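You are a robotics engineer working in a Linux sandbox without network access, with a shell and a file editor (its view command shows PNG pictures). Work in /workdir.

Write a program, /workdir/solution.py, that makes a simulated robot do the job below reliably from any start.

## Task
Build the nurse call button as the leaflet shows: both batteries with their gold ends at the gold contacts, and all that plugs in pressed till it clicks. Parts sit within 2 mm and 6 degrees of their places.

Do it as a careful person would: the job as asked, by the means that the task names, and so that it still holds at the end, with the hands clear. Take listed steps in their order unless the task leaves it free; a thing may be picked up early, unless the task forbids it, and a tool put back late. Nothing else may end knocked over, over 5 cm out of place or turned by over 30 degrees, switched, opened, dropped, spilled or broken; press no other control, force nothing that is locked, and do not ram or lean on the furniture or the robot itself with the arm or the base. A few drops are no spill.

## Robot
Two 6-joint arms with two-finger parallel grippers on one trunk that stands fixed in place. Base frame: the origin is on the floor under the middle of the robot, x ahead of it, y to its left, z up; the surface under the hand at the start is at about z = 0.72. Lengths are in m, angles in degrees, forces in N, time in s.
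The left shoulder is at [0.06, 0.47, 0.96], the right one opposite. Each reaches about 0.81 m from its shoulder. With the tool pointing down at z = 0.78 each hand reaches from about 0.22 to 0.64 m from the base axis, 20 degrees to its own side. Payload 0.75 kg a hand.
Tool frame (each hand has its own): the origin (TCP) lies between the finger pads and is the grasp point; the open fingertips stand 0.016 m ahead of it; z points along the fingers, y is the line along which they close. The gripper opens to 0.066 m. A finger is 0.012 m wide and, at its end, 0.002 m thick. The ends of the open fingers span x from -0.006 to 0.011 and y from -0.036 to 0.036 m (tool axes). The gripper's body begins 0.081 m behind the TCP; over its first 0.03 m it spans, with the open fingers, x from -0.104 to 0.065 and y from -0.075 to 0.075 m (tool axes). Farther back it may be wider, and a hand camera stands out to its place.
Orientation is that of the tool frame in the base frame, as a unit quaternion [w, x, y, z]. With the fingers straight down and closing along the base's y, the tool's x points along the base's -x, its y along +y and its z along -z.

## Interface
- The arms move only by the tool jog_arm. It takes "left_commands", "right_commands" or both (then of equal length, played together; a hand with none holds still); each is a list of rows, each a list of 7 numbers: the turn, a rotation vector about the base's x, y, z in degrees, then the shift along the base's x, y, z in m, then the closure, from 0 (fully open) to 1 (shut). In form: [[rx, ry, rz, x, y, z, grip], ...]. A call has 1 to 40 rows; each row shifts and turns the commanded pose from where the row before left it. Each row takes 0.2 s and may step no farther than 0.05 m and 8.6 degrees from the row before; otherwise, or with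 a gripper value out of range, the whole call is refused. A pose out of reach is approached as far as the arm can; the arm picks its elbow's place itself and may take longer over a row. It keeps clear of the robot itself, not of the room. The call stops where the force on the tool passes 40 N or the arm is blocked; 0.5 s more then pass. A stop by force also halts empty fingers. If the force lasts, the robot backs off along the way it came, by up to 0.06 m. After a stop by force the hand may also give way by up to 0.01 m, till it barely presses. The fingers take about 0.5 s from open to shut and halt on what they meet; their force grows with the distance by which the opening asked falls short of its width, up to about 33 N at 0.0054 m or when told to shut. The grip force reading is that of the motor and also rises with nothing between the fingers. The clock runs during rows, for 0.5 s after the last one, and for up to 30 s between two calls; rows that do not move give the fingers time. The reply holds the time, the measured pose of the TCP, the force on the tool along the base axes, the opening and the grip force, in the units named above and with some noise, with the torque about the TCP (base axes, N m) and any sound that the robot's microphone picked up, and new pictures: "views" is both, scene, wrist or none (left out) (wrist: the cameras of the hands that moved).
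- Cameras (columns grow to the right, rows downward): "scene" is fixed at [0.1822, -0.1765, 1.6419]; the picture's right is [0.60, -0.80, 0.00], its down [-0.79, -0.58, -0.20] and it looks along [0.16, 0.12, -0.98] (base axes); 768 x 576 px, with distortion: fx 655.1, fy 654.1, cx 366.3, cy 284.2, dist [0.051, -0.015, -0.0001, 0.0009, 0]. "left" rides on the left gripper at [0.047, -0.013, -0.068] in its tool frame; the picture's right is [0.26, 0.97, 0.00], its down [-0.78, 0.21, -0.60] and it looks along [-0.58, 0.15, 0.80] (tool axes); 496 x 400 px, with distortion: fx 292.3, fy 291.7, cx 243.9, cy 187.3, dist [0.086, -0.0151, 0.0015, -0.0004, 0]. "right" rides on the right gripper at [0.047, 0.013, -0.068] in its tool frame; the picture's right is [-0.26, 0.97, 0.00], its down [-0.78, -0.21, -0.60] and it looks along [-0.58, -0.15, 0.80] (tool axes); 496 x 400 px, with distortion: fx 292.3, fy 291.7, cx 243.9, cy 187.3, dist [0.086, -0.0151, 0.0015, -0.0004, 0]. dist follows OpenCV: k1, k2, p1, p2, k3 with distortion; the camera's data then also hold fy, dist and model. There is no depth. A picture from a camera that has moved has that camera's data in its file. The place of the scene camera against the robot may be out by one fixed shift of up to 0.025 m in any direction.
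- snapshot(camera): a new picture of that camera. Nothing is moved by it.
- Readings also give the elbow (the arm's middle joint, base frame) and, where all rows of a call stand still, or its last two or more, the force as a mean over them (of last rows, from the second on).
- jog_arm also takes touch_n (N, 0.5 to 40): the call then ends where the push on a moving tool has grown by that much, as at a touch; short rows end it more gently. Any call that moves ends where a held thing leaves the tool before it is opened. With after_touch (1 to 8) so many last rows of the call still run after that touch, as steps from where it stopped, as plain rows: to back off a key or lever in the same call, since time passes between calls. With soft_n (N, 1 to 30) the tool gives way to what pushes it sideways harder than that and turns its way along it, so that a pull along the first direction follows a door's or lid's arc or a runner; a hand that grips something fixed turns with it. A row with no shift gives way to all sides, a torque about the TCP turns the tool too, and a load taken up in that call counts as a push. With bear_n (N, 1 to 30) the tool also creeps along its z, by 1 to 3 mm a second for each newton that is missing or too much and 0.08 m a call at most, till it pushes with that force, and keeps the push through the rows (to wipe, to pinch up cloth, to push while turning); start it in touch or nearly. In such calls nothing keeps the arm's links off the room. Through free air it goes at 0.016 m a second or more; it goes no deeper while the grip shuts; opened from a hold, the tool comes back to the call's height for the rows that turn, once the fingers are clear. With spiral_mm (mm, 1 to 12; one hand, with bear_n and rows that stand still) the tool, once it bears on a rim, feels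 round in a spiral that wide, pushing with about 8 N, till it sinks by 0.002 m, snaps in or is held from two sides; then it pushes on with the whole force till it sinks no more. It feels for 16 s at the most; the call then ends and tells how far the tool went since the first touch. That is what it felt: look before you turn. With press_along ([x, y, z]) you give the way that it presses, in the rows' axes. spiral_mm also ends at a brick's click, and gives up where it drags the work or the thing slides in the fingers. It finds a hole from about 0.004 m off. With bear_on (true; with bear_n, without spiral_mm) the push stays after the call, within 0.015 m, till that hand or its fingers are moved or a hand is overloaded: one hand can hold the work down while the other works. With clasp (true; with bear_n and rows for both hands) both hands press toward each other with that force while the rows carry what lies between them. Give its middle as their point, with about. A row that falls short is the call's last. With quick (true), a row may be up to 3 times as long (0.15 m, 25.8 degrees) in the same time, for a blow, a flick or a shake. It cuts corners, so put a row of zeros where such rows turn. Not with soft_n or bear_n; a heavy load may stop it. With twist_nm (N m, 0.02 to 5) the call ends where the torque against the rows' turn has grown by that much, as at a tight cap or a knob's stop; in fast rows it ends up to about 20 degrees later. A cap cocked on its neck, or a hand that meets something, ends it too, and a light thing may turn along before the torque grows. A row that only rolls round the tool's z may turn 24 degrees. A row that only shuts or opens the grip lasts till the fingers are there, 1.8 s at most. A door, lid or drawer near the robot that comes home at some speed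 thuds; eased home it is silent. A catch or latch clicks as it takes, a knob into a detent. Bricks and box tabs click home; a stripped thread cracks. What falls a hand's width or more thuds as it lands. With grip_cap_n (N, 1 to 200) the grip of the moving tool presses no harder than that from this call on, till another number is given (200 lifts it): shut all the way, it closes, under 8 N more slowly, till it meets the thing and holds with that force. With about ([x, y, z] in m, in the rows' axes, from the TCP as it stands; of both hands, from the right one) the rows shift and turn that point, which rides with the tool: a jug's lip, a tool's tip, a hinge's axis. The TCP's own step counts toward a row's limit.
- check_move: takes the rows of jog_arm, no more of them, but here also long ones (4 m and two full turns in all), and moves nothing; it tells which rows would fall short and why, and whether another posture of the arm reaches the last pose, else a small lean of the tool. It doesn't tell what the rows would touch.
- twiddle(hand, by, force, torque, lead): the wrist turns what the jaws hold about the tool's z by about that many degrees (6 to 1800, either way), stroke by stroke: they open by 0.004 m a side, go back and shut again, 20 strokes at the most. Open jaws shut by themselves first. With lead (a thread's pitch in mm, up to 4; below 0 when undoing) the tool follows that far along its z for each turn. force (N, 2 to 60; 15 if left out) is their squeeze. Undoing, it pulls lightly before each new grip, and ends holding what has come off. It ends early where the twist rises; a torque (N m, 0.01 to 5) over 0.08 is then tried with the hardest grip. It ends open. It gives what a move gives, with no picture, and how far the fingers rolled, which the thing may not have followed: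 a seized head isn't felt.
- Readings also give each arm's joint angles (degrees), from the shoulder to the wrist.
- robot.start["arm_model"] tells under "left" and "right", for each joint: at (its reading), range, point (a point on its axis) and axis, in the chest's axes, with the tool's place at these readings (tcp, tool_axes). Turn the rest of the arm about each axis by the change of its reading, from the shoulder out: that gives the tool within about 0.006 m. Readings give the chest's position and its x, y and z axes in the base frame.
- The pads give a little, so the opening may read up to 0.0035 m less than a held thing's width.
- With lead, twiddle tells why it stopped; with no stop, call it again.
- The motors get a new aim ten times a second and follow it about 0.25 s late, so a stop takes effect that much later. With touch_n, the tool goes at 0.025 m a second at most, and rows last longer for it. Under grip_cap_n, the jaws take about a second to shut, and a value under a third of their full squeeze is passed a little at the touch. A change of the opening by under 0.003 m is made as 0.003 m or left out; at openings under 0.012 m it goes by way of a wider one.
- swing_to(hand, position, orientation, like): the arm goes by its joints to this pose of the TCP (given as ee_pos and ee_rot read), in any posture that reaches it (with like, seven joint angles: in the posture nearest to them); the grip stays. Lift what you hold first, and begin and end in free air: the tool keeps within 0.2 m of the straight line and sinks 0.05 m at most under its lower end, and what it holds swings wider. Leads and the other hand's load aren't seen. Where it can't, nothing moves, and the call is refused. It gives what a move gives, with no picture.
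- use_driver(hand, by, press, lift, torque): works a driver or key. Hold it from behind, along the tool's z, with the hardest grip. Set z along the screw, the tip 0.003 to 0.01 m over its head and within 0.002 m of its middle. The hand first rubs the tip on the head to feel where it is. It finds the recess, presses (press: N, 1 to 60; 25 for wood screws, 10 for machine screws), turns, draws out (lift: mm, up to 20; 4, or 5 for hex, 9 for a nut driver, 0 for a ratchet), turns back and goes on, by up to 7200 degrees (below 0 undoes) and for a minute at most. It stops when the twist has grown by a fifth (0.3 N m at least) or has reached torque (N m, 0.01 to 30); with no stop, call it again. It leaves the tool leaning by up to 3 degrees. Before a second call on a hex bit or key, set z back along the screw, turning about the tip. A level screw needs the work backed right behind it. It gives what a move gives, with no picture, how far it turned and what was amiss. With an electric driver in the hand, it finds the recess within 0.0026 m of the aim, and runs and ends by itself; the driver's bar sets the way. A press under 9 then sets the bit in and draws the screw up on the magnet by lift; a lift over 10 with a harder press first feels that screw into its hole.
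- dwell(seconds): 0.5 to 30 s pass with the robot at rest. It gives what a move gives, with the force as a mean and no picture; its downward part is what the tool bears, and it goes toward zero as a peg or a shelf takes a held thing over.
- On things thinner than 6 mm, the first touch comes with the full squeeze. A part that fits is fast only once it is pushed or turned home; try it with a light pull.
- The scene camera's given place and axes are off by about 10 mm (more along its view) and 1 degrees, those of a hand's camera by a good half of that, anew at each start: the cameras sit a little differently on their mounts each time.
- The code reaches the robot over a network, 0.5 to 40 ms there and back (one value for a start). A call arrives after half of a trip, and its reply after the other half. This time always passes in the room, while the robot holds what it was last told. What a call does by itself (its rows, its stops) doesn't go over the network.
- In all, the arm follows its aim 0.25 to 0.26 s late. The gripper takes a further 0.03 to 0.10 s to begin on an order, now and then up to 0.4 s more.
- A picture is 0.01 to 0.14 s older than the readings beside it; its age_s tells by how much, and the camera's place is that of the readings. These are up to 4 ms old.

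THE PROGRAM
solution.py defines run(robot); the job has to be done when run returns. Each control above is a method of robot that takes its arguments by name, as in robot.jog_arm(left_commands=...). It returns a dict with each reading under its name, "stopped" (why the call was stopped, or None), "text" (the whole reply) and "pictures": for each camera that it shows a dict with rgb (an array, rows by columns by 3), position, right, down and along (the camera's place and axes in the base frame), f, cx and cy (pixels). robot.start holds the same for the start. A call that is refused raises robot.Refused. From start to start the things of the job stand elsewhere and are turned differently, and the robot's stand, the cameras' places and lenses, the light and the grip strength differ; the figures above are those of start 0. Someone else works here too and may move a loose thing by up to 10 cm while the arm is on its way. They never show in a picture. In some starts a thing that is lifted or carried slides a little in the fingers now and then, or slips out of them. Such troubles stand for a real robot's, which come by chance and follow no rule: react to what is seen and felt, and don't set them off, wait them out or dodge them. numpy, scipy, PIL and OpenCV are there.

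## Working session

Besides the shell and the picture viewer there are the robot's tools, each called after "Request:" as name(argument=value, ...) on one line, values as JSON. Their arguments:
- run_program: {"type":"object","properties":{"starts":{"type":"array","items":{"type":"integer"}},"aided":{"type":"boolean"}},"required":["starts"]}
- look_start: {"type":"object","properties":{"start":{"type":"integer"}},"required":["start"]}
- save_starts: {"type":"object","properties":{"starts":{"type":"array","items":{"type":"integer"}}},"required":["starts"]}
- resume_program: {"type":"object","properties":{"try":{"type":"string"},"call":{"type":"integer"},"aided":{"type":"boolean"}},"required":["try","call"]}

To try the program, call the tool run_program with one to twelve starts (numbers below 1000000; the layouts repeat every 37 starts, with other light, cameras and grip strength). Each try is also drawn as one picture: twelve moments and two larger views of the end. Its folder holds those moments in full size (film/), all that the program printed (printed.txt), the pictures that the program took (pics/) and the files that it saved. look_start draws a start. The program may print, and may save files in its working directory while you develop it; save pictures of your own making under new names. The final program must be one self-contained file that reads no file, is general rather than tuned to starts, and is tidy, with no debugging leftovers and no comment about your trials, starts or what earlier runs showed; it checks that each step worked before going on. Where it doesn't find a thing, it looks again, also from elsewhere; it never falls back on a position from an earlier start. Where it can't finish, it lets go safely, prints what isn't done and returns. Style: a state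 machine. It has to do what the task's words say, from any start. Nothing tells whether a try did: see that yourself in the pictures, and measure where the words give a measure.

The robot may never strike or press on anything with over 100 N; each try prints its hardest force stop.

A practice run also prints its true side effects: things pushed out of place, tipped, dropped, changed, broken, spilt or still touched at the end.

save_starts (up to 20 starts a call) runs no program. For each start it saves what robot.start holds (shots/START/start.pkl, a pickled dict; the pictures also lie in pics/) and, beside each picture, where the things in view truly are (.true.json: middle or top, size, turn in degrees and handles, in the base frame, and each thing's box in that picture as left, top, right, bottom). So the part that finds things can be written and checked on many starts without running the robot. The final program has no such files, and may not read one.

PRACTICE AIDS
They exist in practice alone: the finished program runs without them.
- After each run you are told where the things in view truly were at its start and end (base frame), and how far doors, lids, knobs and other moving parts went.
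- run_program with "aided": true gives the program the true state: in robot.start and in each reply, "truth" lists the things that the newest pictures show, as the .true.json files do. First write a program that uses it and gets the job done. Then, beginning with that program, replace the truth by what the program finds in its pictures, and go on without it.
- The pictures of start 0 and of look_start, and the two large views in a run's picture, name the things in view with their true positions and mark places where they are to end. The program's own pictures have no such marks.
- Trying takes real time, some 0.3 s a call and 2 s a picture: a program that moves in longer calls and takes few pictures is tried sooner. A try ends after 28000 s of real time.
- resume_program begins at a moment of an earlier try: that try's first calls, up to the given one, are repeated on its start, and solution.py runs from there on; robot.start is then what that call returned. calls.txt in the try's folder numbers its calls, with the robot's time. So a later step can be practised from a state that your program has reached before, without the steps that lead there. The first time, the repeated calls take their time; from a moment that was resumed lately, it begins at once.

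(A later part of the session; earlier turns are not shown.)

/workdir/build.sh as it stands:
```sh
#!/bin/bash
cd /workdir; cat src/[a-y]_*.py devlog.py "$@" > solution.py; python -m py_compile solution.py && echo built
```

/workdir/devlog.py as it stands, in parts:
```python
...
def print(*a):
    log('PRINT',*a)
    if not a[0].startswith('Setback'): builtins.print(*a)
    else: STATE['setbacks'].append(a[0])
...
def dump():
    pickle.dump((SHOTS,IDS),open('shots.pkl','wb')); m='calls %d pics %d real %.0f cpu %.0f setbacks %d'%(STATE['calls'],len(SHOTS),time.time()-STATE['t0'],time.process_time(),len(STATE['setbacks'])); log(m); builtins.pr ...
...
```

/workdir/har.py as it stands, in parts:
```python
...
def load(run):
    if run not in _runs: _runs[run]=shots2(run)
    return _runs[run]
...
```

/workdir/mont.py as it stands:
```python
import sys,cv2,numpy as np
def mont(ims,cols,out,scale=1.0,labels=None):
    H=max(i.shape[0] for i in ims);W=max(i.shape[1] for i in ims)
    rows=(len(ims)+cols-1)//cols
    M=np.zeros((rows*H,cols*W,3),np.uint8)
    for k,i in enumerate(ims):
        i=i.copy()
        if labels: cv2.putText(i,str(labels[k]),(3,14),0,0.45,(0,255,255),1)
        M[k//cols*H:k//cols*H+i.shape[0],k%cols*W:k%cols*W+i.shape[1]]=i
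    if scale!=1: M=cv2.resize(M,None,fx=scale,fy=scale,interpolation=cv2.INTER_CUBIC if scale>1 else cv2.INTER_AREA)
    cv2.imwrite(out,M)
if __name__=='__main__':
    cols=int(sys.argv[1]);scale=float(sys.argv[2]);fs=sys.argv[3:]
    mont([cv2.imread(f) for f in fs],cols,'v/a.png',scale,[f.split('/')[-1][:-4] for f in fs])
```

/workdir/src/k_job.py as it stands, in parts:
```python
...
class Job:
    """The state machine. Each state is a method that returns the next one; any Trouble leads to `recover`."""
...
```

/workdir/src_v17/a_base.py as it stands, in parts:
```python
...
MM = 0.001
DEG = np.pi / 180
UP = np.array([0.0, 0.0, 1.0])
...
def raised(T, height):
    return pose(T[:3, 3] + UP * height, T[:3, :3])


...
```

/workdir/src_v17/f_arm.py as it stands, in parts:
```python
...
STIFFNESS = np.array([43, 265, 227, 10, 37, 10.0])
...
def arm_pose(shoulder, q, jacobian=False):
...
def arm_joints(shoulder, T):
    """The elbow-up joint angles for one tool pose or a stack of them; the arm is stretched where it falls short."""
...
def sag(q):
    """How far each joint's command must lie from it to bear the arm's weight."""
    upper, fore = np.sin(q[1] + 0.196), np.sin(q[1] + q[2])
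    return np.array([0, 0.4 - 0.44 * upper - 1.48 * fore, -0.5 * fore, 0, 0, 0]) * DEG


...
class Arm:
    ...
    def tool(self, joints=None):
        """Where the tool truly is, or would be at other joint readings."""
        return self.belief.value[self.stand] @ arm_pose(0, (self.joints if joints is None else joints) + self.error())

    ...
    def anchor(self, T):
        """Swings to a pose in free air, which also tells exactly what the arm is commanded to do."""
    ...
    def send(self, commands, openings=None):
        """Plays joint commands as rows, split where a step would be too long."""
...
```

```bash
cd /workdir && cat runs/034_start32/log.txt | cut -c6-130
```

```text
  want  0.02  0.39  0.00 -0.72 err  0.00 -0.23  0.21 -0.33 lead  0.00  0.00  0.00 miss [-0.6  0.5 -1.8]
  want -0.00  0.14  0.00  0.09 err -0.03 -0.04  0.22 -0.25 lead  0.00  0.09  0.00 miss [0.2 0.  0.5]
   settle [ 0.8 -0.7 -3.3] -> [0.2 0.  0.5] [ 0.2  0.2 -0. ] 2
  want  0.05 -0.17  0.00 -0.02 err -0.06  0.02 -1.13  0.90 lead  0.00  0.00  0.00 miss [-1.6  2.4 -5.8]
  want  0.01 -0.45  2.20 -2.07 err -0.04  0.53 -1.03  0.77 lead  0.00  0.01  0.00 miss [-0.9  0.3  0.6]
  want -0.04 -0.10  0.00  0.36 err  0.02  0.13 -0.32  0.48 lead  0.00  0.21  0.00 miss [ 0.1 -0.5  0.2]
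  want -0.03 -0.00  0.00 -0.12 err -0.00 -0.11  0.28 -0.35 lead  0.01  0.26  0.00 miss [-0.6 -0.4 -0.1]
  want -0.06  0.01  0.00  0.05 err -0.19  0.10 -0.22  0.15 lead  0.01  0.26  0.00 miss [ 0.6  1.2 -0.1]
  want  0.31 -0.02  0.00  0.09 err -0.27  0.01  0.00 -0.06 lead  0.03  0.26  0.00 miss [ 0.9  1.4 -0. ]
  want  0.14 -0.01  0.00  0.06 err  0.18 -0.01  0.02  0.23 lead  0.17  0.26  0.00 miss [-0.6 -2.1  0.4]
  want -0.17 -0.00  0.00 -0.26 err -0.07 -0.09  0.17  0.16 lead -0.08  0.26  0.00 miss [ 0.7 -0.8  0.3]
   settle [ 0.9 -0.   2. ] -> [ 0.7 -0.8  0.3] [-1.  -0.4 -0.3] 8
  want -0.28  0.22  0.00 -0.35 err  0.27  0.27 -0.01  0.14 lead -0.12  0.11  0.00 miss [-0.4 -2.7  3.3]
  want -0.19 -0.27  0.00 -0.13 err  0.18 -0.19 -0.10  0.27 lead  0.02  0.26  0.00 miss [-1.4 -1.2 -2.4]
  want -0.15  0.23  0.00 -0.16 err -0.02 -0.19  0.08  0.14 lead  0.10  0.00  0.00 miss [ 0.3 -0.1 -1.4]
  want  0.01  0.16  0.00 -0.24 err  0.01  0.32 -0.13  0.46 lead  0.09  0.08  0.00 miss [ 1.2 -1.7  3.7]
  want -0.03 -0.28  0.00 -0.31 err -0.06  0.25 -0.06  0.35 lead  0.09  0.18  0.00 miss [ 2.  -0.4  3.1]
  want  0.09 -0.23  0.00 -0.28 err -0.12 -0.01  0.14  0.07 lead  0.08  0.28  0.00 miss [ 1.2 -0.   0.8]
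  want  0.07 -0.04  0.00 -0.23 err  0.07  0.10 -0.30  0.79 lead  0.14  0.27  0.00 miss [ 0.3 -1.8  0.5]
  want -0.09  0.02  0.00 -0.44 err  0.05 -0.12  0.18 -0.02 lead  0.06  0.27  0.00 miss [-0.3 -1.1 -0.2]
   settle [-1.8 -2.8 -1.9] -> [-0.3 -1.1 -0.2] [-0.2 -0.1  0.2] 8
  want  0.17  0.36  0.00 -0.78 err  0.00  0.23 -0.06  0.41 lead  0.10 -0.05  0.00 miss [ 1.3 -1.4  3. ]
  want -0.01 -0.21  0.00 -0.35 err  0.01  0.08  0.00 -0.18 lead  0.09  0.27  0.00 miss [-0.5 -0.1  0.7]
  want -0.04 -0.08  0.00  0.17 err  0.05 -0.10 -0.16  0.08 lead  0.09  0.31  0.00 miss [-0.6  0.7 -2. ]
  want  0.01  0.16  0.00  0.10 err -0.04 -0.11  0.25 -0.46 lead  0.11 -0.15  0.00 miss [ 0.1  1.  -0.3]
  want  0.07  0.01  0.00  0.17 err  0.17  0.05 -0.01 -0.13 lead  0.10  0.27  0.00 miss [-1.3 -1.   0.3]
  want -0.14 -0.04  0.00  0.14 err -0.01  0.10  0.36 -0.55 lead  0.11  0.27  0.00 miss [ 0.3 -0.3  2.6]
  want -0.00 -0.24  0.00  0.12 err  0.05  0.04 -0.01  0.13 lead  0.11  0.27  0.00 miss [ 0.5 -0.3  0.6]
   settle [ 2.2  0.4 -2.8] -> [ 0.5 -0.3  0.6] [ 0.6 -0.5 -0.4] 7
  want  0.15  0.43  0.00 -0.78 err  0.01 -0.08  0.01  0.44 lead  0.01 -0.11  0.00 miss [ 0.8 -1.  -0.1]
  want -0.01  0.08  0.00 -0.45 err  0.01  0.10  0.14  0.29 lead  0.11 -0.07  0.00 miss [ 1.3 -1.7  2.5]
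  want -0.02 -0.15  0.00 -0.45 err  0.06  0.08 -0.33  0.16 lead  0.11  0.28  0.00 miss [-1.   0.2 -0.9]
  want -0.05  0.05  0.00  0.21 err -0.07  0.03 -0.13 -0.20 lead  0.11 -0.11  0.00 miss [-0.2  1.7 -0.8]
  want  0.09  0.02  0.00  0.35 err -0.07 -0.05 -0.32  0.76 lead  0.01  0.31  0.00 miss [ 1.1  0.2 -1.4]
  want  0.08  0.18  0.00 -0.40 err -0.04  0.15 -0.04  0.11 lead  0.04 -0.12  0.00 miss [ 0.8 -0.1  1.7]
  want  0.04 -0.14  0.00 -0.07 err -0.04  0.16 -0.79  0.84 lead  0.06  0.31  0.00 miss [-0.4  0.8 -2. ]
  want  0.01 -0.50  1.64 -1.78 err -0.02  0.39 -0.98  0.83 lead  0.07  0.38  0.15 miss [-0.3  1.  -0.6]
   settle [ 1.9  0.4 -3.7] -> [-0.3  1.  -0.6] [-0.1 -0.3 -0.2] 8
  want  0.01  0.37  0.00 -0.75 err -0.04  0.01 -0.27  0.24 lead  0.07 -0.19  0.00 miss [-0.3  0.6 -1.3]
  want  0.02  0.10  0.00  0.07 err -0.03 -0.16  0.36 -0.18 lead  0.07 -0.19  0.00 miss [ 1.  -0.   0.2]
  want  0.06  0.01  0.00 -0.24 err -0.10  0.12  0.09  0.15 lead  0.08  0.50  0.00 miss [ 1.2 -0.8  2.2]
  want  0.02 -0.15  0.00 -0.25 err  0.04 -0.30  0.18  0.15 lead  0.07  0.50  0.00 miss [-0.1 -0.7 -2.1]
  want -0.05  0.23  0.00 -0.36 err -0.12  0.41 -0.35  0.28 lead  0.07 -0.13  0.00 miss [1.5 0.9 2.9]
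  want  0.14 -0.27  0.00  0.14 err -0.14  0.24 -1.19  0.56 lead  0.13  0.38  0.00 miss [-1.6  3.5 -4.1]
  want  0.12  0.23  0.00  0.83 err  0.02  0.45 -0.40  0.16 lead  0.20 -0.29  0.00 miss [-0.2 -0.3  2.9]
  want -0.03 -0.29  0.00  0.28 err  0.01  0.34 -0.37  0.28 lead  0.01  0.48  0.00 miss [-0.  -0.3  2. ]
   settle [ 0.9 -0.8 -3. ] -> [-0.  -0.3  2. ] [-0.5 -0.6 -0.6] 8
  want  0.07  0.66  0.00 -0.16 err  0.30 -0.71  0.31 -0.22 lead  0.20 -0.40  0.00 miss [-2.8 -0.9 -6.5]
  want -0.22  0.58  0.00 -0.15 err  0.12 -0.49  0.88 -0.67 lead  0.02 -0.20  0.00 miss [ 0.  -1.1 -1.1]
  want -0.07  0.15  0.00 -0.37 err -0.02  0.01 -0.26  0.11 lead  0.08 -0.00  0.00 miss [-0.9  0.5 -1.4]
  want -0.02  0.09  0.00  0.20 err  0.01  0.16  0.07  0.43 lead  0.07 -0.01  0.00 miss [ 1.7 -1.7  3. ]
  want -0.01 -0.19  0.00 -0.51 err -0.02 -0.70  0.25 -0.12 lead  0.07  0.50  0.00 miss [-1.3  0.8 -6.7]
  want -0.02  0.60  0.00 -0.16 err  0.01 -0.55  1.07 -0.38 lead  0.07 -0.07  0.00 miss [ 1.5 -2.2 -0. ]
  want -0.11  0.88 -1.92  1.39 err -0.15 -0.61  1.73 -0.82 lead  0.07  0.13  0.00 miss [ 4.3 -1.8  2.8]
  want  0.15  0.62 -1.76  0.84 err -0.14 -0.13  1.04 -0.62 lead  0.05  0.33  0.20 miss [ 3.2 -1.   4.2]
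   settle [-0.7  1.8 -7.4] -> [ 3.2 -1.   4.2] [-0.2 -0.1  0.2] 8
```

```bash
cd /workdir && cat > pf.py <<'E'


def run(robot):
    job=Job(robot); arm=job.rig.arms[0]; D=[]; rng=np.random.default_rng(0)
    q=np.radians([-41.7,56,52.5,4.1,45.8,163.4]); T=arm.tool(q); arm.anchor(raised(T,.05)); arm.anchor(T); base=arm_joints(arm.shoulder,arm.command)
    def rec(tag):
        r=STATE['reply']; D.append(dict(tag=tag,c=arm_joints(arm.shoulder,arm.command),q=arm.joints,F=r['left_force'],Fm=r.get('left_mean force'),M=r['left_wrist_torque'],ja=r['left_joint angles'],sh=arm.shoulder))
    rec('swing')
    for k in range(4): arm.send([base]*3); rec('same')
    for k in range(6): arm.anchor(arm.tool(q+rng.uniform(-1,1,6)*.5*DEG)); rec('swing')
    for k in range(12): c=base.copy(); c[1]+=(-1)**k*DEG; arm.send([c]*3); rec('flip')
    for k in range(8): c=base.copy(); c[1]+=(-1)**k*DEG; arm.send([c]*12); rec('fliplong')
    for k in range(10):
        c0=arm_joints(arm.shoulder,arm.command); c=base.copy(); c[1]+=(-1)**k*DEG; arm.send(list(np.linspace(c0,c,7)[1:])+[c]*2); rec('flipslow')
    for k in range(25): c=base.copy(); c[2]+=.1*k*DEG; arm.send([c]*3); rec('elbow')
    for k in range(20): arm.send([arm_joints(arm.shoulder,raised(arm.command,-.0005))]*3); rec('z')
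    for k in range(12): arm.send([arm_joints(arm.shoulder,arm.command)]*3); rec('same')
    pickle.dump(D,open('d.pkl','wb'))
E
./build.sh pf.py; cat > t47.py <<'E'
from dev import *
np.set_printoptions(precision=2,suppress=True,linewidth=200)
D=pickle.load(open(sys.argv[1],'rb')); last=None
for d in D:
    J=arm_pose(d['sh'],d['q'],True); W=np.r_[d['F'],d['M']]; aim=d['q']+sag(d['q'])-J.T@W/STIFFNESS; e=aim-d['c']
    g=J@e; rad=np.array([np.cos(d['q'][0]),np.sin(d['q'][0]),0]); tan=np.cross(UP,rad)
    print('%-8s'%d['tag'],'c-q %5.2f %5.2f %5.2f'%tuple(np.degrees(d['c']-d['q']-sag(d['q']))[[1,2,4]]),'| aim-c %5.2f %5.2f %5.2f'%tuple(np.degrees(e[[1,2,4]])),'| r %4.1f z %4.1f p %5.2f'%(g[:3]@rad/MM,g[2]/MM,np.degrees(g[3:]@tan)))
E
```

```text
built
```

Request:
run_program(starts=[32], aided=true)

```text
start 32: the program ran to its end; ended at 136 s after 99 calls; force stops 0; side effects: none; picture: runs/035_start32/film.png
truly, at the start (base frame, m): circuit board middle [0.595, 0.15, 0.741], turned -90.0 degrees; signal lamp middle [0.572, 0.075, 0.736], turned 155.0 degrees; round buzzer middle [0.504, 0.126, 0.735], turned 98.0 degrees; push switch middle [0.51, 0.155, 0.736], turned -90.0 degrees; radio module middle [0.355, 0.136, 0.726], turned 1.0 degrees; battery cell middle [0.56, -0.212, 0.736], turned 48.0 degrees; battery cell middle [0.502, -0.237, 0.736], turned 139.0 degrees; call unit cover middle [0.427, -0.02, 0.742], turned -60.0 degrees; round call key middle [0.365, -0.305, 0.733], turned -108.0 degrees; lamp lens middle [0.399, -0.144, 0.737], turned -146.0 degrees; purple work board middle [0.51, -0.035, 0.728], turned -90.0 degrees; call unit back middle [0.56, -0.035, 0.739], turned -90.0 degrees
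truly, at the end (base frame, m): circuit board middle [0.595, 0.15, 0.741], turned -90.0 degrees; signal lamp middle [0.572, 0.075, 0.736], turned 155.0 degrees; round buzzer middle [0.504, 0.126, 0.735], turned 98.0 degrees; push switch middle [0.51, 0.155, 0.736], turned -90.0 degrees; radio module middle [0.355, 0.136, 0.726], turned 1.0 degrees; battery cell middle [0.56, -0.212, 0.736], turned 48.0 degrees; battery cell middle [0.502, -0.237, 0.736], turned 139.0 degrees; call unit cover middle [0.427, -0.02, 0.742], turned -60.0 degrees; round call key middle [0.365, -0.305, 0.733], turned -108.0 degrees; lamp lens middle [0.399, -0.144, 0.737], turned -146.0 degrees; call unit back middle [0.56, -0.035, 0.739], turned -90.0 degrees; purple work board middle [0.51, -0.035, 0.728], turned -90.0 degrees; call button leaflet middle [0.749, 0.006, 0.853], turned -90.0 degrees
```

```bash
cd /workdir && python t47.py runs/035_start32/d.pkl
```

```text
swing    c-q  0.81  0.39 -0.33 | aim-c -0.49 -0.14  0.77 | r -0.4 z  5.2 p  0.13
same     c-q  0.73  0.50 -0.36 | aim-c -0.29 -0.14  1.10 | r -2.0 z  2.5 p  0.66
same     c-q  0.82  0.26 -0.22 | aim-c -0.36  0.03  0.51 | r -0.9 z  3.1 p  0.17
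same     c-q  0.83  0.18 -0.14 | aim-c -0.43  0.10  0.46 | r -0.7 z  3.5 p  0.11
same     c-q  0.78  0.18 -0.15 | aim-c -0.51 -0.00  0.30 | r  0.3 z  5.5 p -0.23
swing    c-q  0.46 -0.06 -0.17 | aim-c -0.26  0.28  0.79 | r -3.1 z  0.2 p  0.79
swing    c-q  0.89  0.18  0.01 | aim-c -0.60 -0.05  0.00 | r  1.9 z  7.1 p -0.65
swing    c-q  0.16  0.34 -0.36 | aim-c -0.19 -0.40  0.25 | r  1.5 z  4.7 p -0.36
swing    c-q  0.58 -0.36 -0.25 | aim-c -0.88 -0.19 -1.93 | r  9.3 z 14.2 p -3.00
swing    c-q  0.43  0.18  0.18 | aim-c -0.16  0.10  0.56 | r -1.8 z  0.2 p  0.50
swing    c-q  0.50 -0.39 -0.13 | aim-c -0.44  0.23 -0.96 | r  3.1 z  5.1 p -1.19
flip     c-q  1.06 -0.60  0.30 | aim-c -0.92  0.46 -1.25 | r  4.2 z  9.5 p -1.70
flip     c-q -0.83 -0.03 -0.25 | aim-c  0.40 -0.24  0.02 | r -0.1 z -2.9 p  0.21
flip     c-q  0.28  0.62 -0.73 | aim-c -0.59 -1.49 -3.03 | r 18.6 z 20.8 p -5.10
flip     c-q -1.70  1.26 -0.90 | aim-c  1.04 -1.83 -0.33 | r  6.9 z  0.5 p -1.11
flip     c-q -0.10  1.06 -0.67 | aim-c -0.09 -1.81 -2.75 | r 17.7 z 16.7 p -4.63
flip     c-q -1.39  0.89 -0.32 | aim-c  1.33 -0.19  4.12 | r -15.7 z -20.3 p  5.25
flip     c-q  0.51  0.68 -0.01 | aim-c -0.07 -0.31  0.82 | r -1.0 z  1.7 p  0.43
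flip     c-q -1.00  0.20 -0.02 | aim-c  1.02  0.52  3.78 | r -17.1 z -20.9 p  5.27
flip     c-q  0.81 -0.43 -0.19 | aim-c -0.99 -0.24 -2.80 | r 12.9 z 16.6 p -4.04
flip     c-q -0.69 -0.67  0.33 | aim-c  0.35  0.79  1.21 | r -8.6 z -10.9 p  2.34
flip     c-q  1.06 -0.25 -0.01 | aim-c -0.75  0.31 -0.48 | r  2.0 z  7.3 p -0.91
flip     c-q -0.79 -0.47  0.11 | aim-c  0.44  0.47  0.85 | r -6.0 z -9.3 p  1.73
fliplong c-q  1.16 -0.67  0.22 | aim-c -0.73  1.08  0.69 | r -5.4 z  0.2 p  1.02
fliplong c-q -0.43 -0.80  0.41 | aim-c  0.27  1.03  1.25 | r -9.7 z -11.6 p  2.57
fliplong c-q  1.16 -0.75  0.55 | aim-c -0.89  0.91 -0.44 | r -0.5 z  4.8 p -0.41
fliplong c-q -0.82 -0.47 -0.38 | aim-c  0.21  0.10  0.03 | r -1.2 z -3.1 p  0.36
fliplong c-q  1.08 -0.44 -0.09 | aim-c -0.92  0.30 -1.12 | r  4.6 z 10.2 p -1.75
fliplong c-q -0.67 -0.54  0.17 | aim-c  0.32  0.66  1.29 | r -8.2 z -9.7 p  2.24
fliplong c-q  0.80 -0.33  0.18 | aim-c -0.55  0.21 -1.47 | r  5.1 z  7.2 p -1.81
fliplong c-q -1.15  1.11 -1.14 | aim-c  0.63 -1.55  0.19 | r  5.0 z  2.6 p -0.73
flipslow c-q  0.54  0.37 -0.40 | aim-c -0.44 -0.60 -1.13 | r  7.8 z 10.4 p -2.18
flipslow c-q -1.41  0.40 -0.70 | aim-c  0.86 -0.63  0.96 | r -2.4 z -7.0 p  1.19
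flipslow c-q  0.58 -0.06 -0.24 | aim-c -0.54 -0.21 -1.23 | r  6.4 z  9.3 p -1.97
flipslow c-q -0.80 -0.17  0.24 | aim-c  0.79  0.91  3.55 | r -17.5 z -20.4 p  5.25
flipslow c-q  0.99 -0.15 -0.01 | aim-c -0.65  0.51  0.88 | r -3.5 z  2.9 p  0.75
flipslow c-q -1.02  0.24 -0.19 | aim-c  0.82  0.14  2.81 | r -11.7 z -14.5 p  3.75
flipslow c-q  0.80 -0.07 -0.01 | aim-c -0.81 -0.19 -1.25 | r  7.0 z 12.3 p -2.25
flipslow c-q -1.14  0.28 -0.42 | aim-c  0.89  0.04  2.64 | r -11.1 z -14.2 p  3.55
flipslow c-q  0.54  0.15 -0.25 | aim-c -0.39 -0.13 -0.11 | r  2.1 z  5.3 p -0.63
flipslow c-q -1.13  0.17 -0.54 | aim-c  0.72 -0.13  1.72 | r -6.8 z -9.8 p  2.30
elbow    c-q -0.12  0.27 -0.27 | aim-c  0.23  0.07  1.66 | r -6.1 z -5.6 p  1.94
elbow    c-q -0.09  0.06 -0.49 | aim-c -0.21 -0.50 -1.02 | r  6.3 z  7.0 p -1.74
elbow    c-q -0.11  0.24 -0.54 | aim-c -0.08 -0.29  0.70 | r -0.5 z  1.7 p  0.33
elbow    c-q -0.08  0.29 -0.42 | aim-c  0.01 -0.29  0.50 | r -0.2 z  1.0 p  0.20
elbow    c-q  0.01  0.12  0.08 | aim-c  0.27  0.48  2.24 | r -10.1 z -9.6 p  2.96
elbow    c-q -0.06  0.27 -0.24 | aim-c  0.09 -0.24  0.44 | r -0.5 z  0.1 p  0.26
elbow    c-q -0.07  0.41 -0.26 | aim-c  0.14 -0.28  0.66 | r -1.1 z -0.7 p  0.50
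elbow    c-q -0.06  0.32 -0.03 | aim-c  0.40  0.29  2.23 | r -9.6 z -9.8 p  2.89
elbow    c-q -0.07  0.43 -0.12 | aim-c  0.04 -0.40  0.44 | r  0.4 z  1.5 p  0.05
elbow    c-q -0.08  0.53 -0.11 | aim-c  0.13 -0.45  0.51 | r  0.1 z  0.7 p  0.20
elbow    c-q -0.02  0.48  0.02 | aim-c  0.27 -0.12  1.15 | r -3.8 z -3.9 p  1.27
elbow    c-q -0.05  0.03  0.18 | aim-c -0.06  0.05  0.59 | r -2.0 z -0.4 p  0.58
elbow    c-q -0.04  0.09  0.20 | aim-c -0.03 -0.06  0.18 | r -0.3 z  0.5 p  0.09
elbow    c-q -0.08  0.29 -0.15 | aim-c  0.10 -0.19  0.63 | r -1.4 z -0.7 p  0.53
elbow    c-q -0.08  0.39 -0.15 | aim-c  0.11 -0.32  0.34 | r  0.2 z  0.3 p  0.12
elbow    c-q -0.16 -0.04  0.13 | aim-c  0.31  0.62  2.42 | r -11.7 z -11.0 p  3.35
elbow    c-q -0.05 -0.19 -0.31 | aim-c -0.25 -0.40 -1.93 | r  8.9 z  7.9 p -2.59
elbow    c-q -0.00 -0.18 -0.17 | aim-c -0.13 -0.22 -1.60 | r  6.6 z  5.0 p -1.97
elbow    c-q -0.06  0.10 -0.29 | aim-c -0.16 -0.59 -1.80 | r  9.2 z  8.0 p -2.58
elbow    c-q -0.14  0.29 -0.04 | aim-c  0.09 -0.24  0.33 | r -0.1 z  0.0 p  0.16
elbow    c-q -0.16  0.44 -0.17 | aim-c  0.24 -0.33  0.57 | r -0.9 z -1.4 p  0.46
elbow    c-q -0.19  0.54 -0.13 | aim-c  0.31 -0.14  1.79 | r -6.0 z -5.0 p  1.96
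elbow    c-q -0.14  0.45  0.01 | aim-c  0.50  0.12  1.91 | r -8.1 z -9.3 p  2.52
elbow    c-q -0.09  0.14  0.22 | aim-c  0.32  0.36  1.70 | r -8.3 z -8.2 p  2.36
elbow    c-q -0.07  0.18  0.13 | aim-c  0.28  0.35  2.13 | r -9.5 z -8.2 p  2.75
z        c-q  0.00  0.12  0.12 | aim-c  0.11  0.31  1.79 | r -7.7 z -5.6 p  2.20
z        c-q -0.02  0.06  0.10 | aim-c  0.18  0.42  1.91 | r -8.9 z -7.3 p  2.49
z        c-q  0.04 -0.00  0.10 | aim-c  0.01  0.41  1.80 | r -8.0 z -5.0 p  2.21
z        c-q  0.07 -0.20  0.02 | aim-c  0.19  0.81  2.33 | r -12.2 z -10.4 p  3.32
z        c-q  0.13 -0.23 -0.01 | aim-c -0.15  0.16 -0.30 | r  0.6 z  1.0 p -0.29
z        c-q  0.23 -0.35  0.09 | aim-c -0.39  0.16 -0.71 | r  2.6 z  4.4 p -0.94
z        c-q  0.30 -0.38  0.13 | aim-c -0.32  0.27 -0.71 | r  1.9 z  2.8 p -0.76
z        c-q  0.32 -0.34  0.05 | aim-c -0.28  0.22 -0.83 | r  2.4 z  2.9 p -0.89
z        c-q  0.36 -0.30 -0.03 | aim-c -0.43  0.11 -0.87 | r  3.6 z  5.3 p -1.20
z        c-q  0.42 -0.34  0.05 | aim-c -0.40  0.15 -1.11 | r  3.9 z  5.1 p -1.37
z        c-q  0.45 -0.29 -0.02 | aim-c -0.49  0.12 -0.86 | r  3.6 z  5.9 p -1.25
z        c-q  0.50 -0.30  0.03 | aim-c -0.46  0.16 -0.96 | r  3.7 z  5.5 p -1.28
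z        c-q  0.53 -0.26 -0.04 | aim-c -0.44  0.00 -1.56 | r  6.3 z  7.1 p -2.00
z        c-q  0.46 -0.03 -0.03 | aim-c -0.27  0.26  0.68 | r -2.8 z  0.4 p  0.66
z        c-q  0.52 -0.05 -0.05 | aim-c -0.42 -0.03 -0.71 | r  3.7 z  5.9 p -1.15
z        c-q  0.54 -0.04 -0.09 | aim-c -0.45 -0.04 -0.64 | r  3.7 z  6.1 p -1.14
z        c-q  0.59 -0.07 -0.11 | aim-c -0.45  0.03 -0.58 | r  3.0 z  5.7 p -1.00
z        c-q  0.63 -0.08  0.10 | aim-c -0.27  0.45  0.81 | r -4.0 z -1.1 p  0.99
z        c-q  0.70 -0.14  0.10 | aim-c -0.46  0.13 -0.75 | r  3.1 z  5.3 p -1.08
z        c-q  0.70 -0.32  0.27 | aim-c -0.35  0.79  1.15 | r -6.7 z -2.6 p  1.59
same     c-q  0.71 -0.40  0.34 | aim-c -0.34  0.82  0.83 | r -5.7 z -2.6 p  1.31
same     c-q  0.74 -0.50  0.42 | aim-c -0.46  0.81  0.35 | r -3.9 z -0.5 p  0.70
same     c-q  0.69 -0.42  0.28 | aim-c -0.38  0.78  0.72 | r -5.2 z -1.8 p  1.12
same     c-q  0.71 -0.49  0.34 | aim-c -0.53  0.74  0.42 | r -3.6 z  0.7 p  0.63
same     c-q  0.69 -0.48  0.29 | aim-c -0.41  0.82  0.67 | r -5.1 z -1.5 p  1.05
same     c-q  0.66 -0.48  0.31 | aim-c -0.40  0.76  0.42 | r -4.1 z -0.9 p  0.78
same     c-q  0.62 -0.39  0.18 | aim-c -0.42  0.62  0.45 | r -3.4 z  0.3 p  0.65
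same     c-q  0.60 -0.39  0.20 | aim-c -0.49  0.51  0.06 | r -1.3 z  2.1 p  0.09
same     c-q  0.62 -0.46  0.24 | aim-c -0.65  0.09 -1.99 | r  7.9 z  9.5 p -2.54
same     c-q  0.57 -0.39  0.22 | aim-c -0.61  0.10 -1.54 | r  6.3 z  8.3 p -2.04
same     c-q  0.57 -0.39  0.22 | aim-c -0.60  0.08 -1.65 | r  6.7 z  8.4 p -2.18
same     c-q  0.57 -0.39  0.22 | aim-c -0.56  0.14 -1.44 | r  5.6 z  7.3 p -1.85
```

```bash
cd /workdir && wc src/*.py && cat src/a_base.py src/b_shapes.py src/c_models.py
```

```text
    76    201   1546 src/a_base.py
   174   1173   8624 src/b_shapes.py
    89    779   5052 src/c_models.py
   204   1610  12478 src/d_view.py
    62    330   2687 src/e_belief.py
   256   1653  13076 src/f_arm.py
    91    797   5635 src/g_parts.py
   145    815   7178 src/h_scene.py
   281   1991  15793 src/i_find.py
   307   2149  16168 src/j_plan.py
   430   2307  20371 src/k_job.py
  2115  13805 108608 total
import copy
import functools
import itertools

import cv2
import numpy as np
from scipy.spatial.transform import Rotation

MM = 0.001
DEG = np.pi / 180
UP = np.array([0.0, 0.0, 1.0])


# ---------------------------------------------------------------- poses (4 x 4 matrices)

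def pose(place=(0, 0, 0), turn=None):
    T = np.eye(4)
    T[:3, 3] = place
    if turn is not None:
        T[:3, :3] = turn
    return T


def rotation(vector):
    return cv2.Rodrigues(np.asarray(vector, float))[0]


def rot_x(angle):
    return rotation((angle, 0, 0))


def rot_y(angle):
    return rotation((0, angle, 0))


def rot_z(angle):
    return rotation((0, 0, angle))


def rotvec(R):
    return Rotation.from_matrix(R[:3, :3]).as_rotvec()


def inv(T):
    return pose(-T[:3, :3].T @ T[:3, 3], T[:3, :3].T)


def apply(T, points):
    return np.asarray(points) @ T[:3, :3].T + T[:3, 3]


def nudge(T, step):
    """T shifted by step[:3] and turned about its own origin by step[3:], in the outer frame's axes."""
    return pose(T[:3, 3] + step[:3], rotation(step[3:]) @ T[:3, :3])


def raised(T, height):
    return pose(T[:3, 3] + UP * height, T[:3, :3])


def gap(A, B):
    """The step that nudges B onto A."""
    return np.r_[A[:3, 3] - B[:3, 3], rotvec(A[:3, :3] @ B[:3, :3].T)]


def norm(v):
    return np.linalg.norm(v, axis=-1)


def unit(v):
    return v / np.maximum(np.linalg.norm(v, axis=-1, keepdims=True), 1e-12)


def tilt(T):
    """The angle between a pose's z and the vertical."""
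    return np.arccos(np.clip(T[..., 2, 2], -1, 1))


# ---------------------------------------------------------------- shapes

# Each paint's usual colour, then its tints against the work board's: the least and most brightness, red against
# green with its spread, blue against yellow with its spread.
COLOURS = {
    "purple": ((84, 78, 142), (-1.3, 0.6, 0.00, 0.045, 0.00, 0.07)),
    "table": ((160, 130, 118), (-1.2, 1.0, 0.10, 0.035, -0.63, 0.07)),
    "white": ((165, 166, 182), (-0.4, 1.4, -0.04, 0.05, -0.35, 0.10)),
    "cream": ((160, 155, 145), (-0.5, 1.2, -0.02, 0.06, -0.48, 0.11)),
    "grey": ((95, 95, 104), (-1.2, 1.5, -0.03, 0.06, -0.38, 0.12)),
    "black": ((26, 26, 33), (-4.0, -0.7, -0.05, 0.07, -0.28, 0.11)),
    "glossy": ((26, 26, 33), (-4.0, 0.1, -0.05, 0.07, -0.28, 0.11)),
    "hole": ((30, 30, 45), (-4.0, -0.3, -0.03, 0.30, -0.30, 0.30)),
    "green": ((22, 92, 60), (-1.5, 0.5, -0.95, 0.28, -0.29, 0.15)),
    "gold": ((125, 92, 22), (-1.3, 0.9, 0.24, 0.10, -1.50, 0.30)),
    "blue": ((22, 50, 140), (-1.6, 0.5, -0.45, 0.18, 0.58, 0.22)),
    "red": ((140, 20, 28), (-1.9, 0.3, 1.45, 0.40, -1.10, 0.32)),
    "orange": ((175, 78, 18), (-1.4, 0.5, 0.67, 0.14, -1.85, 0.42)),
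}
PAINT = {name: k for k, name in enumerate(COLOURS)}
LOG_COLOUR = np.log(np.array([colour for colour, _ in COLOURS.values()]) + 12)
TINTS = np.array([tint for _, tint in COLOURS.values()], np.float32)
BOX, CYLINDER, BALL = range(3)
PLAIN, MUTE, DRAWN, HOLLOW, SHINY = range(5)
CUBE = np.array([(x, y, z) for x in (-1, 1) for y in (-1, 1) for z in (-1, 1)], float)
FACES = [np.flatnonzero(CUBE[:, axis] == side) for axis in range(3) for side in (-1, 1)]
EDGES = [(*np.intersect1d(FACES[f], FACES[g]), f, g) for f in range(6) for g in range(f // 2 * 2 + 2, 6)]


class Solid:
    """A box (tapered if `corners` are given), an upright cylinder or an ellipsoid, given in mm.

    The style tells how it shows: PLAIN by its outline, MUTE too faintly to be tracked, DRAWN as a thin printed
    line, HOLLOW as the dark opening of a hole, SHINY by the edges of its broad faces, with any contrast.
    """

    def __init__(self, kind, colour, centre, size, style=PLAIN, turn=None, corners=CUBE):
        self.kind, self.paint, self.style, self.corners = kind, PAINT[colour], style, corners
        self.frame = pose(np.array(centre) * MM, turn)
        self.half = np.array(size) * MM / 2
        faces = np.array([corners[face] for face in {BOX: FACES, CYLINDER: FACES[4:], BALL: FACES[4:]}[kind]])
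        normals = unit(np.cross(faces[:, 1] - faces[:, 0], faces[:, 2] - faces[:, 0]))
        self.normals = normals * np.sign((normals * (faces[:, 0] - corners.mean(0))).sum(1))[:, None]
        self.levels = (self.normals * faces[:, 0]).sum(1)


def box(colour, x, y, z, length, width, style=PLAIN):
    return Solid(BOX, colour, (x, y, (z[0] + z[1]) / 2), (length, width, z[1] - z[0]), style)


def disc(colour, x, y, z, diameter, style=PLAIN):
    return Solid(CYLINDER, colour, (x, y, (z[0] + z[1]) / 2), (diameter, diameter, z[1] - z[0]), style)


def dome(colour, z, height, diameter):
    return Solid(BALL, colour, (0, 0, z), (diameter, diameter, 2 * height))


def wedge(colour, corners, style=PLAIN):
    low, high = corners.min(0), corners.max(0)
    return Solid(BOX, colour, (low + high) / 2, high - low, style, corners=(2 * corners - low - high) / (high - low))


def outline(solid, eye, spacing):
    """Points and tangents, in the solid's unit coordinates, on the edges and limbs that `eye` may see."""
    eye = apply(inv(solid.frame), eye) / solid.half
    front = solid.normals @ eye > solid.levels
    points, tangents = [np.zeros((0, 3))], [np.zeros((0, 3))]

    def steps(length):
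        n = int(np.clip(length / spacing, 1, 60))
        return (np.arange(n)[:, None] + 0.5) / n

    def add_line(start, way):
        length = norm(way * solid.half)
        if length > 1.2 * MM:
            points.append(start + steps(length) * way)
            tangents.append(np.broadcast_to(way, points[-1].shape))

    if solid.kind == BOX:
        broad = solid.normals @ unit(eye * solid.half) > 0.4
        for a, b, f, g in EDGES:
            if broad[f] or broad[g] if solid.style == SHINY else front[f] != front[g]:
                add_line(solid.corners[a], solid.corners[b] - solid.corners[a])
        return np.vstack(points), np.vstack(tangents)
    angle = 2 * np.pi * steps(max(2 * np.pi * solid.half[0], 10 * spacing))
    ring, rim = np.c_[np.cos(angle), np.sin(angle), 0 * angle], np.c_[-np.sin(angle), np.cos(angle), 0 * angle]
    if solid.kind == BALL:
        far = norm(eye)
        side = unit(np.cross(eye, np.eye(3)[np.argmin(np.abs(eye))]))
        plane = np.array([side, np.cross(eye / far, side), eye / far])
        return ring @ plane * np.sqrt(1 - far ** -2) + eye / far ** 2, rim @ plane
    for end, seen in zip((-1, 1), front):
        keep = ((ring @ eye > 1) != seen) != (solid.style == HOLLOW)
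        points.append(ring[keep] + end * UP)
        tangents.append(rim[keep])
    far = norm(eye[:2])
    if far > 1 and solid.style != HOLLOW:
        for a in np.arctan2(eye[1], eye[0]) + np.array([-1, 1]) * np.arccos(1 / far):
            add_line(np.array([np.cos(a), np.sin(a), -1]), 2 * UP)
    return np.vstack(points), np.vstack(tangents)


def cast(bodies, eye, rays):
    """For each unit ray from `eye`: how far the first solid is, its paint and its body's number.

    A body is a list of solids with a pose.
    """
    depth = np.full(len(rays), np.inf)
    paint, owner = np.full(len(rays), -1), np.full(len(rays), -1)
    for number, (solids, T) in enumerate(bodies):
        for solid in solids:
            frame = T @ solid.frame
            to_centre = frame[:3, 3] - eye
            near = np.flatnonzero(to_centre @ to_centre - (rays @ to_centre) ** 2 < solid.half @ solid.half)
            if solid.style == DRAWN or not len(near):
                continue
            o = -to_centre @ frame[:3, :3] / solid.half
            d = rays[near] @ frame[:3, :3] / solid.half + 1e-9
            slope = solid.normals @ d.T
            meet = (solid.levels - solid.normals @ o)[:, None] / slope
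            enter, leave = np.where(slope < 0, meet, 0).max(0), np.where(slope > 0, meet, np.inf).min(0)
            if solid.kind != BOX:
                o, d = o[:solid.kind + 1], d[:, :solid.kind + 1]
                a, b = (d * d).sum(1), d @ o
                root = np.sqrt(np.maximum(b * b - a * (o @ o - 1), 0))
                first, last = (-b - root) / a, (-b + root) / a
                if solid.style == HOLLOW:
                    leave = np.where((first < enter) & (last > leave), leave, 0)
                else:
                    enter, leave = np.maximum(enter, first), np.minimum(leave, last)
            hit = (enter < leave) & (enter < depth[near])
            depth[near[hit]], paint[near[hit]], owner[near[hit]] = enter[hit], solid.paint, number
    return depth, paint, owner


def distances(bodies, points, within=0.02):
    """How far each point is from the bodies, negative inside; exact up to `within`."""
    result = np.full(len(points), within)
    low, high = points.min(0) - within, points.max(0) + within
    for solids, T in bodies:
        for solid in solids:
            frame = T @ solid.frame
            extent = np.abs(frame[:3, :3]) @ solid.half
            if solid.style in (DRAWN, HOLLOW) or (frame[:3, 3] + extent < low).any() or (frame[:3, 3] - extent > high).any():
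                continue
            p = np.abs((points - frame[:3, 3]) @ frame[:3, :3])
            if solid.kind == BALL:
                far = norm(p / solid.half)
                result = np.minimum(result, (far - 1) * far / np.maximum(norm(p / solid.half ** 2), 1e-9))
                continue
            out = p - solid.half if solid.kind == BOX else np.c_[norm(p[:, :2]), p[:, 2]] - solid.half[1:]
            result = np.minimum(result, norm(np.maximum(out, 0)) + np.minimum(out.max(1), 0))
    return result


def skin(solids, spacing):
    """Points spread over the solids' surfaces."""
    points = []
    for solid in solids:
        if solid.style in (DRAWN, HOLLOW):
            continue
        grid = np.meshgrid(*[np.linspace(-1, 1, int(2 * half / spacing) + 2) for half in solid.half])
        p = np.stack(grid, -1).reshape(-1, 3)
        p = p[np.abs(p).max(1) == 1]
        if solid.kind == BOX:
            p = ((1 + p[:, None] * CUBE) / 2).prod(2) @ solid.corners
        else:
            bent = p[:, :solid.kind + 1]
            bent[:] = unit(bent) * np.abs(bent).max(1, keepdims=True)
        points.append(apply(solid.frame, p * solid.half))
    return np.vstack(points)


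# ---------------------------------------------------------------- the things of the job
# The work board's frame lies on its top under the middle of the nest: x runs toward the battery end, y toward the
# leaflet, z up. Each part's frame lies under the middle of its foot. Sizes are in mm.

PLATE, BOARD_TOP, COVER_TOP = 5.0, 2.0, 27.0
TABLE_HEIGHT, MAT_THICKNESS = 0.72, 9.0
MAT = [box("purple", 0, -50, (-MAT_THICKNESS, 0), 580, 270),
       box("table", 0, 540, (-40, -MAT_THICKNESS), 2000, 1500, MUTE), box("grey", 0, 0, (-740, -729), 5000, 5000, MUTE),
       box("purple", 0, 0, (0, 3), 182, 70, MUTE),
       box("purple", -185, 35, (0, 8), 70, 26, MUTE),
       *[box("purple", 165, y, (0, 4), 10, 3, MUTE) for y in (-43, -27, 27, 43)]]
MAT_BERTH = [box("purple", 0, -50, (-MAT_THICKNESS, 0), 585, 275)]
LEAFLET = [Solid(BOX, "white", (0, 0, 124), (420, 3, 326), turn=rot_x(-36 * DEG))]
LEAFLET_PLACE = np.array([0, 187, 0]) * MM
# The room that the hands keep out of: the leaflet with a margin, its stand, and the wall behind.
KEEP_OUT = [Solid(BOX, "white", (0, 0, 124) + rot_x(-36 * DEG) @ (0, 88, 0), (432, 200, 350), turn=rot_x(-36 * DEG)),
            box("white", 0, 280, (-10, 800), 3000, 400)]


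def back_solids():
    solids = [box("white", 0, 0, (PLATE - 0.6, PLATE - 0.3), 170, 58)]
    for y in (-12, 12):
        solids += [disc("white", x, y, (PLATE, 10), 8, MUTE) for x in (-73, 15)]
        solids.append(box("white", -29, y, (PLATE, 10), 8, 8, MUTE))
    solids += [disc("white", x, 12, (PLATE, 16), 3.6, MUTE) for x in (-73, 15)]
    solids += [box("white", x, y, (PLATE, 11), 8, 3, MUTE) for x in (-78, 78) for y in (-24, 24)]
    for y in (-12.5, 12.5):
        solids.append(box("black", 53, y, (PLATE, 9.3), 39.7, 9.7))
        solids += [box("white", x, y, (9.3, 9.4), length, width) for x, length, width in
                   ((46.5, 6, 1.6), (59, 6, 1.6), (59, 1.6, 6))]
        solids += [box("black", x, y + side * 8.95, (PLATE, 16.3), 5.6, 2.8) for x in (38, 68) for side in (-1, 1)]
        solids.append(box("gold", 80.2, y, (PLATE, 20.1), 2.4, 10))
        solids.append(box("grey", 25.8, y, (PLATE, 20.1), 2.4, 10, MUTE))
    return solids


def board_solids():
    top = BOARD_TOP
    post, ink = (top, top + 6), (top, top + 0.01)
    return [box("green", 0, 0, (0, top), 100, 36),
            *[disc("hole", x, 12, (top, top + 0.05), 4.6) for x in (-44, 44)],
            disc("gold", -35, 0, post, 5, MUTE), disc("white", -35, 0, ink, 15, DRAWN),
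            disc("gold", -11, 0, post, 7, MUTE), disc("white", -11, 0, ink, 18, DRAWN),
            box("gold", 17, 0, post, 6, 6, MUTE), box("white", 17, 0, ink, 16, 16, DRAWN),
            box("gold", 40.5, -5, post, 4, 12, MUTE), box("white", 40.5, -5, ink, 14, 24, DRAWN)]


def rod(colour, x, diameter):
    return Solid(CYLINDER, colour, ((x[0] + x[1]) / 2, 0, 0), (diameter, diameter, x[1] - x[0]), turn=rot_y(90 * DEG))


BACK, BOARD = back_solids(), board_solids()
LAMP = [disc("white", 0, 0, (0, 10), 13), dome("cream", 10.2, 4, 8.3), disc("hole", 0, 0, (-0.05, 0), 6.5)]
BUZZER = [disc("glossy", 0, 0, (0, 12), 16), disc("grey", 0, 0, (12, 12.05), 2.8)]
SWITCH = [box("blue", 0, 0, (0, 11), 14, 14), disc("black", 0, 0, (11, 13.7), 6.3)]
RADIO = [box("grey", 0, 0, (0, 12), 12, 20, SHINY)]
BATTERY = [rod("blue", (-25, 10.1), 13.8), rod("gold", (10.1, 25), 13.8)]
COVER = [box("white", 0, 0, (0, COVER_TOP - 0.7), 170, 57.7),
         disc("hole", -12, 0, (COVER_TOP - 2.4, COVER_TOP), 24.5, HOLLOW),
         disc("hole", -64.4, 0, (COVER_TOP - 2.4, COVER_TOP), 12.1, HOLLOW)]
LENS = [disc("red", 0, 0, (0, 5.4), 12), disc("red", 0, 0, (5.4, 13.9), 18), dome("red", 13.9, 3.1, 17.9)]
KEY = [disc("orange", 0, 0, (0, 6.8), 22.6), disc("orange", 0, 0, (6.8, 15.3), 36), dome("orange", 15.3, 1.7, 35.9)]


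# ---------------------------------------------------------------- the hand, in its tool frame

WIDEST = 0.066
FINGERTIP = np.array([3.5, 0, 16]) * MM
FINGER_SECTIONS = np.array([  # z; x from, to; y from, to beyond half the opening
    (16, -1.5, 8.45, -0.08, 1.57), (-14, -12.2, 14.5, 2.9, 14.8), (-56, -28, 33, 6.5, 30)])
HAND_BODY = [box("black", -4, 0, (-108, -75), 52, 150, MUTE), box("black", -78, 0, (-135, -86), 50, 50, MUTE),
             box("black", 52, 0, (-92, -64), 28, 52, MUTE), box("black", 0, 0, (-250, -115), 75, 85, MUTE)]
HAND_BOUNDS = [box("black", 2.5, 0, (0, 16), 17, 72), box("black", -19.5, 0, (-111, -81), 169, 150)]

# The robot's own platform, in the base frame: the hands must keep ahead of it or above it.
PLATFORM_FRONT, PLATFORM_TOP = 0.178, 0.872
PLATFORM = [box("grey", -30, 0, (780, 855), 400, 1200, MUTE)]


def finger_solids(opening):
    solids = []
    for side in (-1, 1):
        for k, style in enumerate((PLAIN, MUTE)):
            corners = [(section[1 + i], side * (opening / MM / 2 + section[3 + j]), section[0])
                       for i in (0, 1) for j in (0, 1) for section in FINGER_SECTIONS[k:k + 2]]
            solids.append(wedge("black", np.array(corners), style))
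    return solids
```

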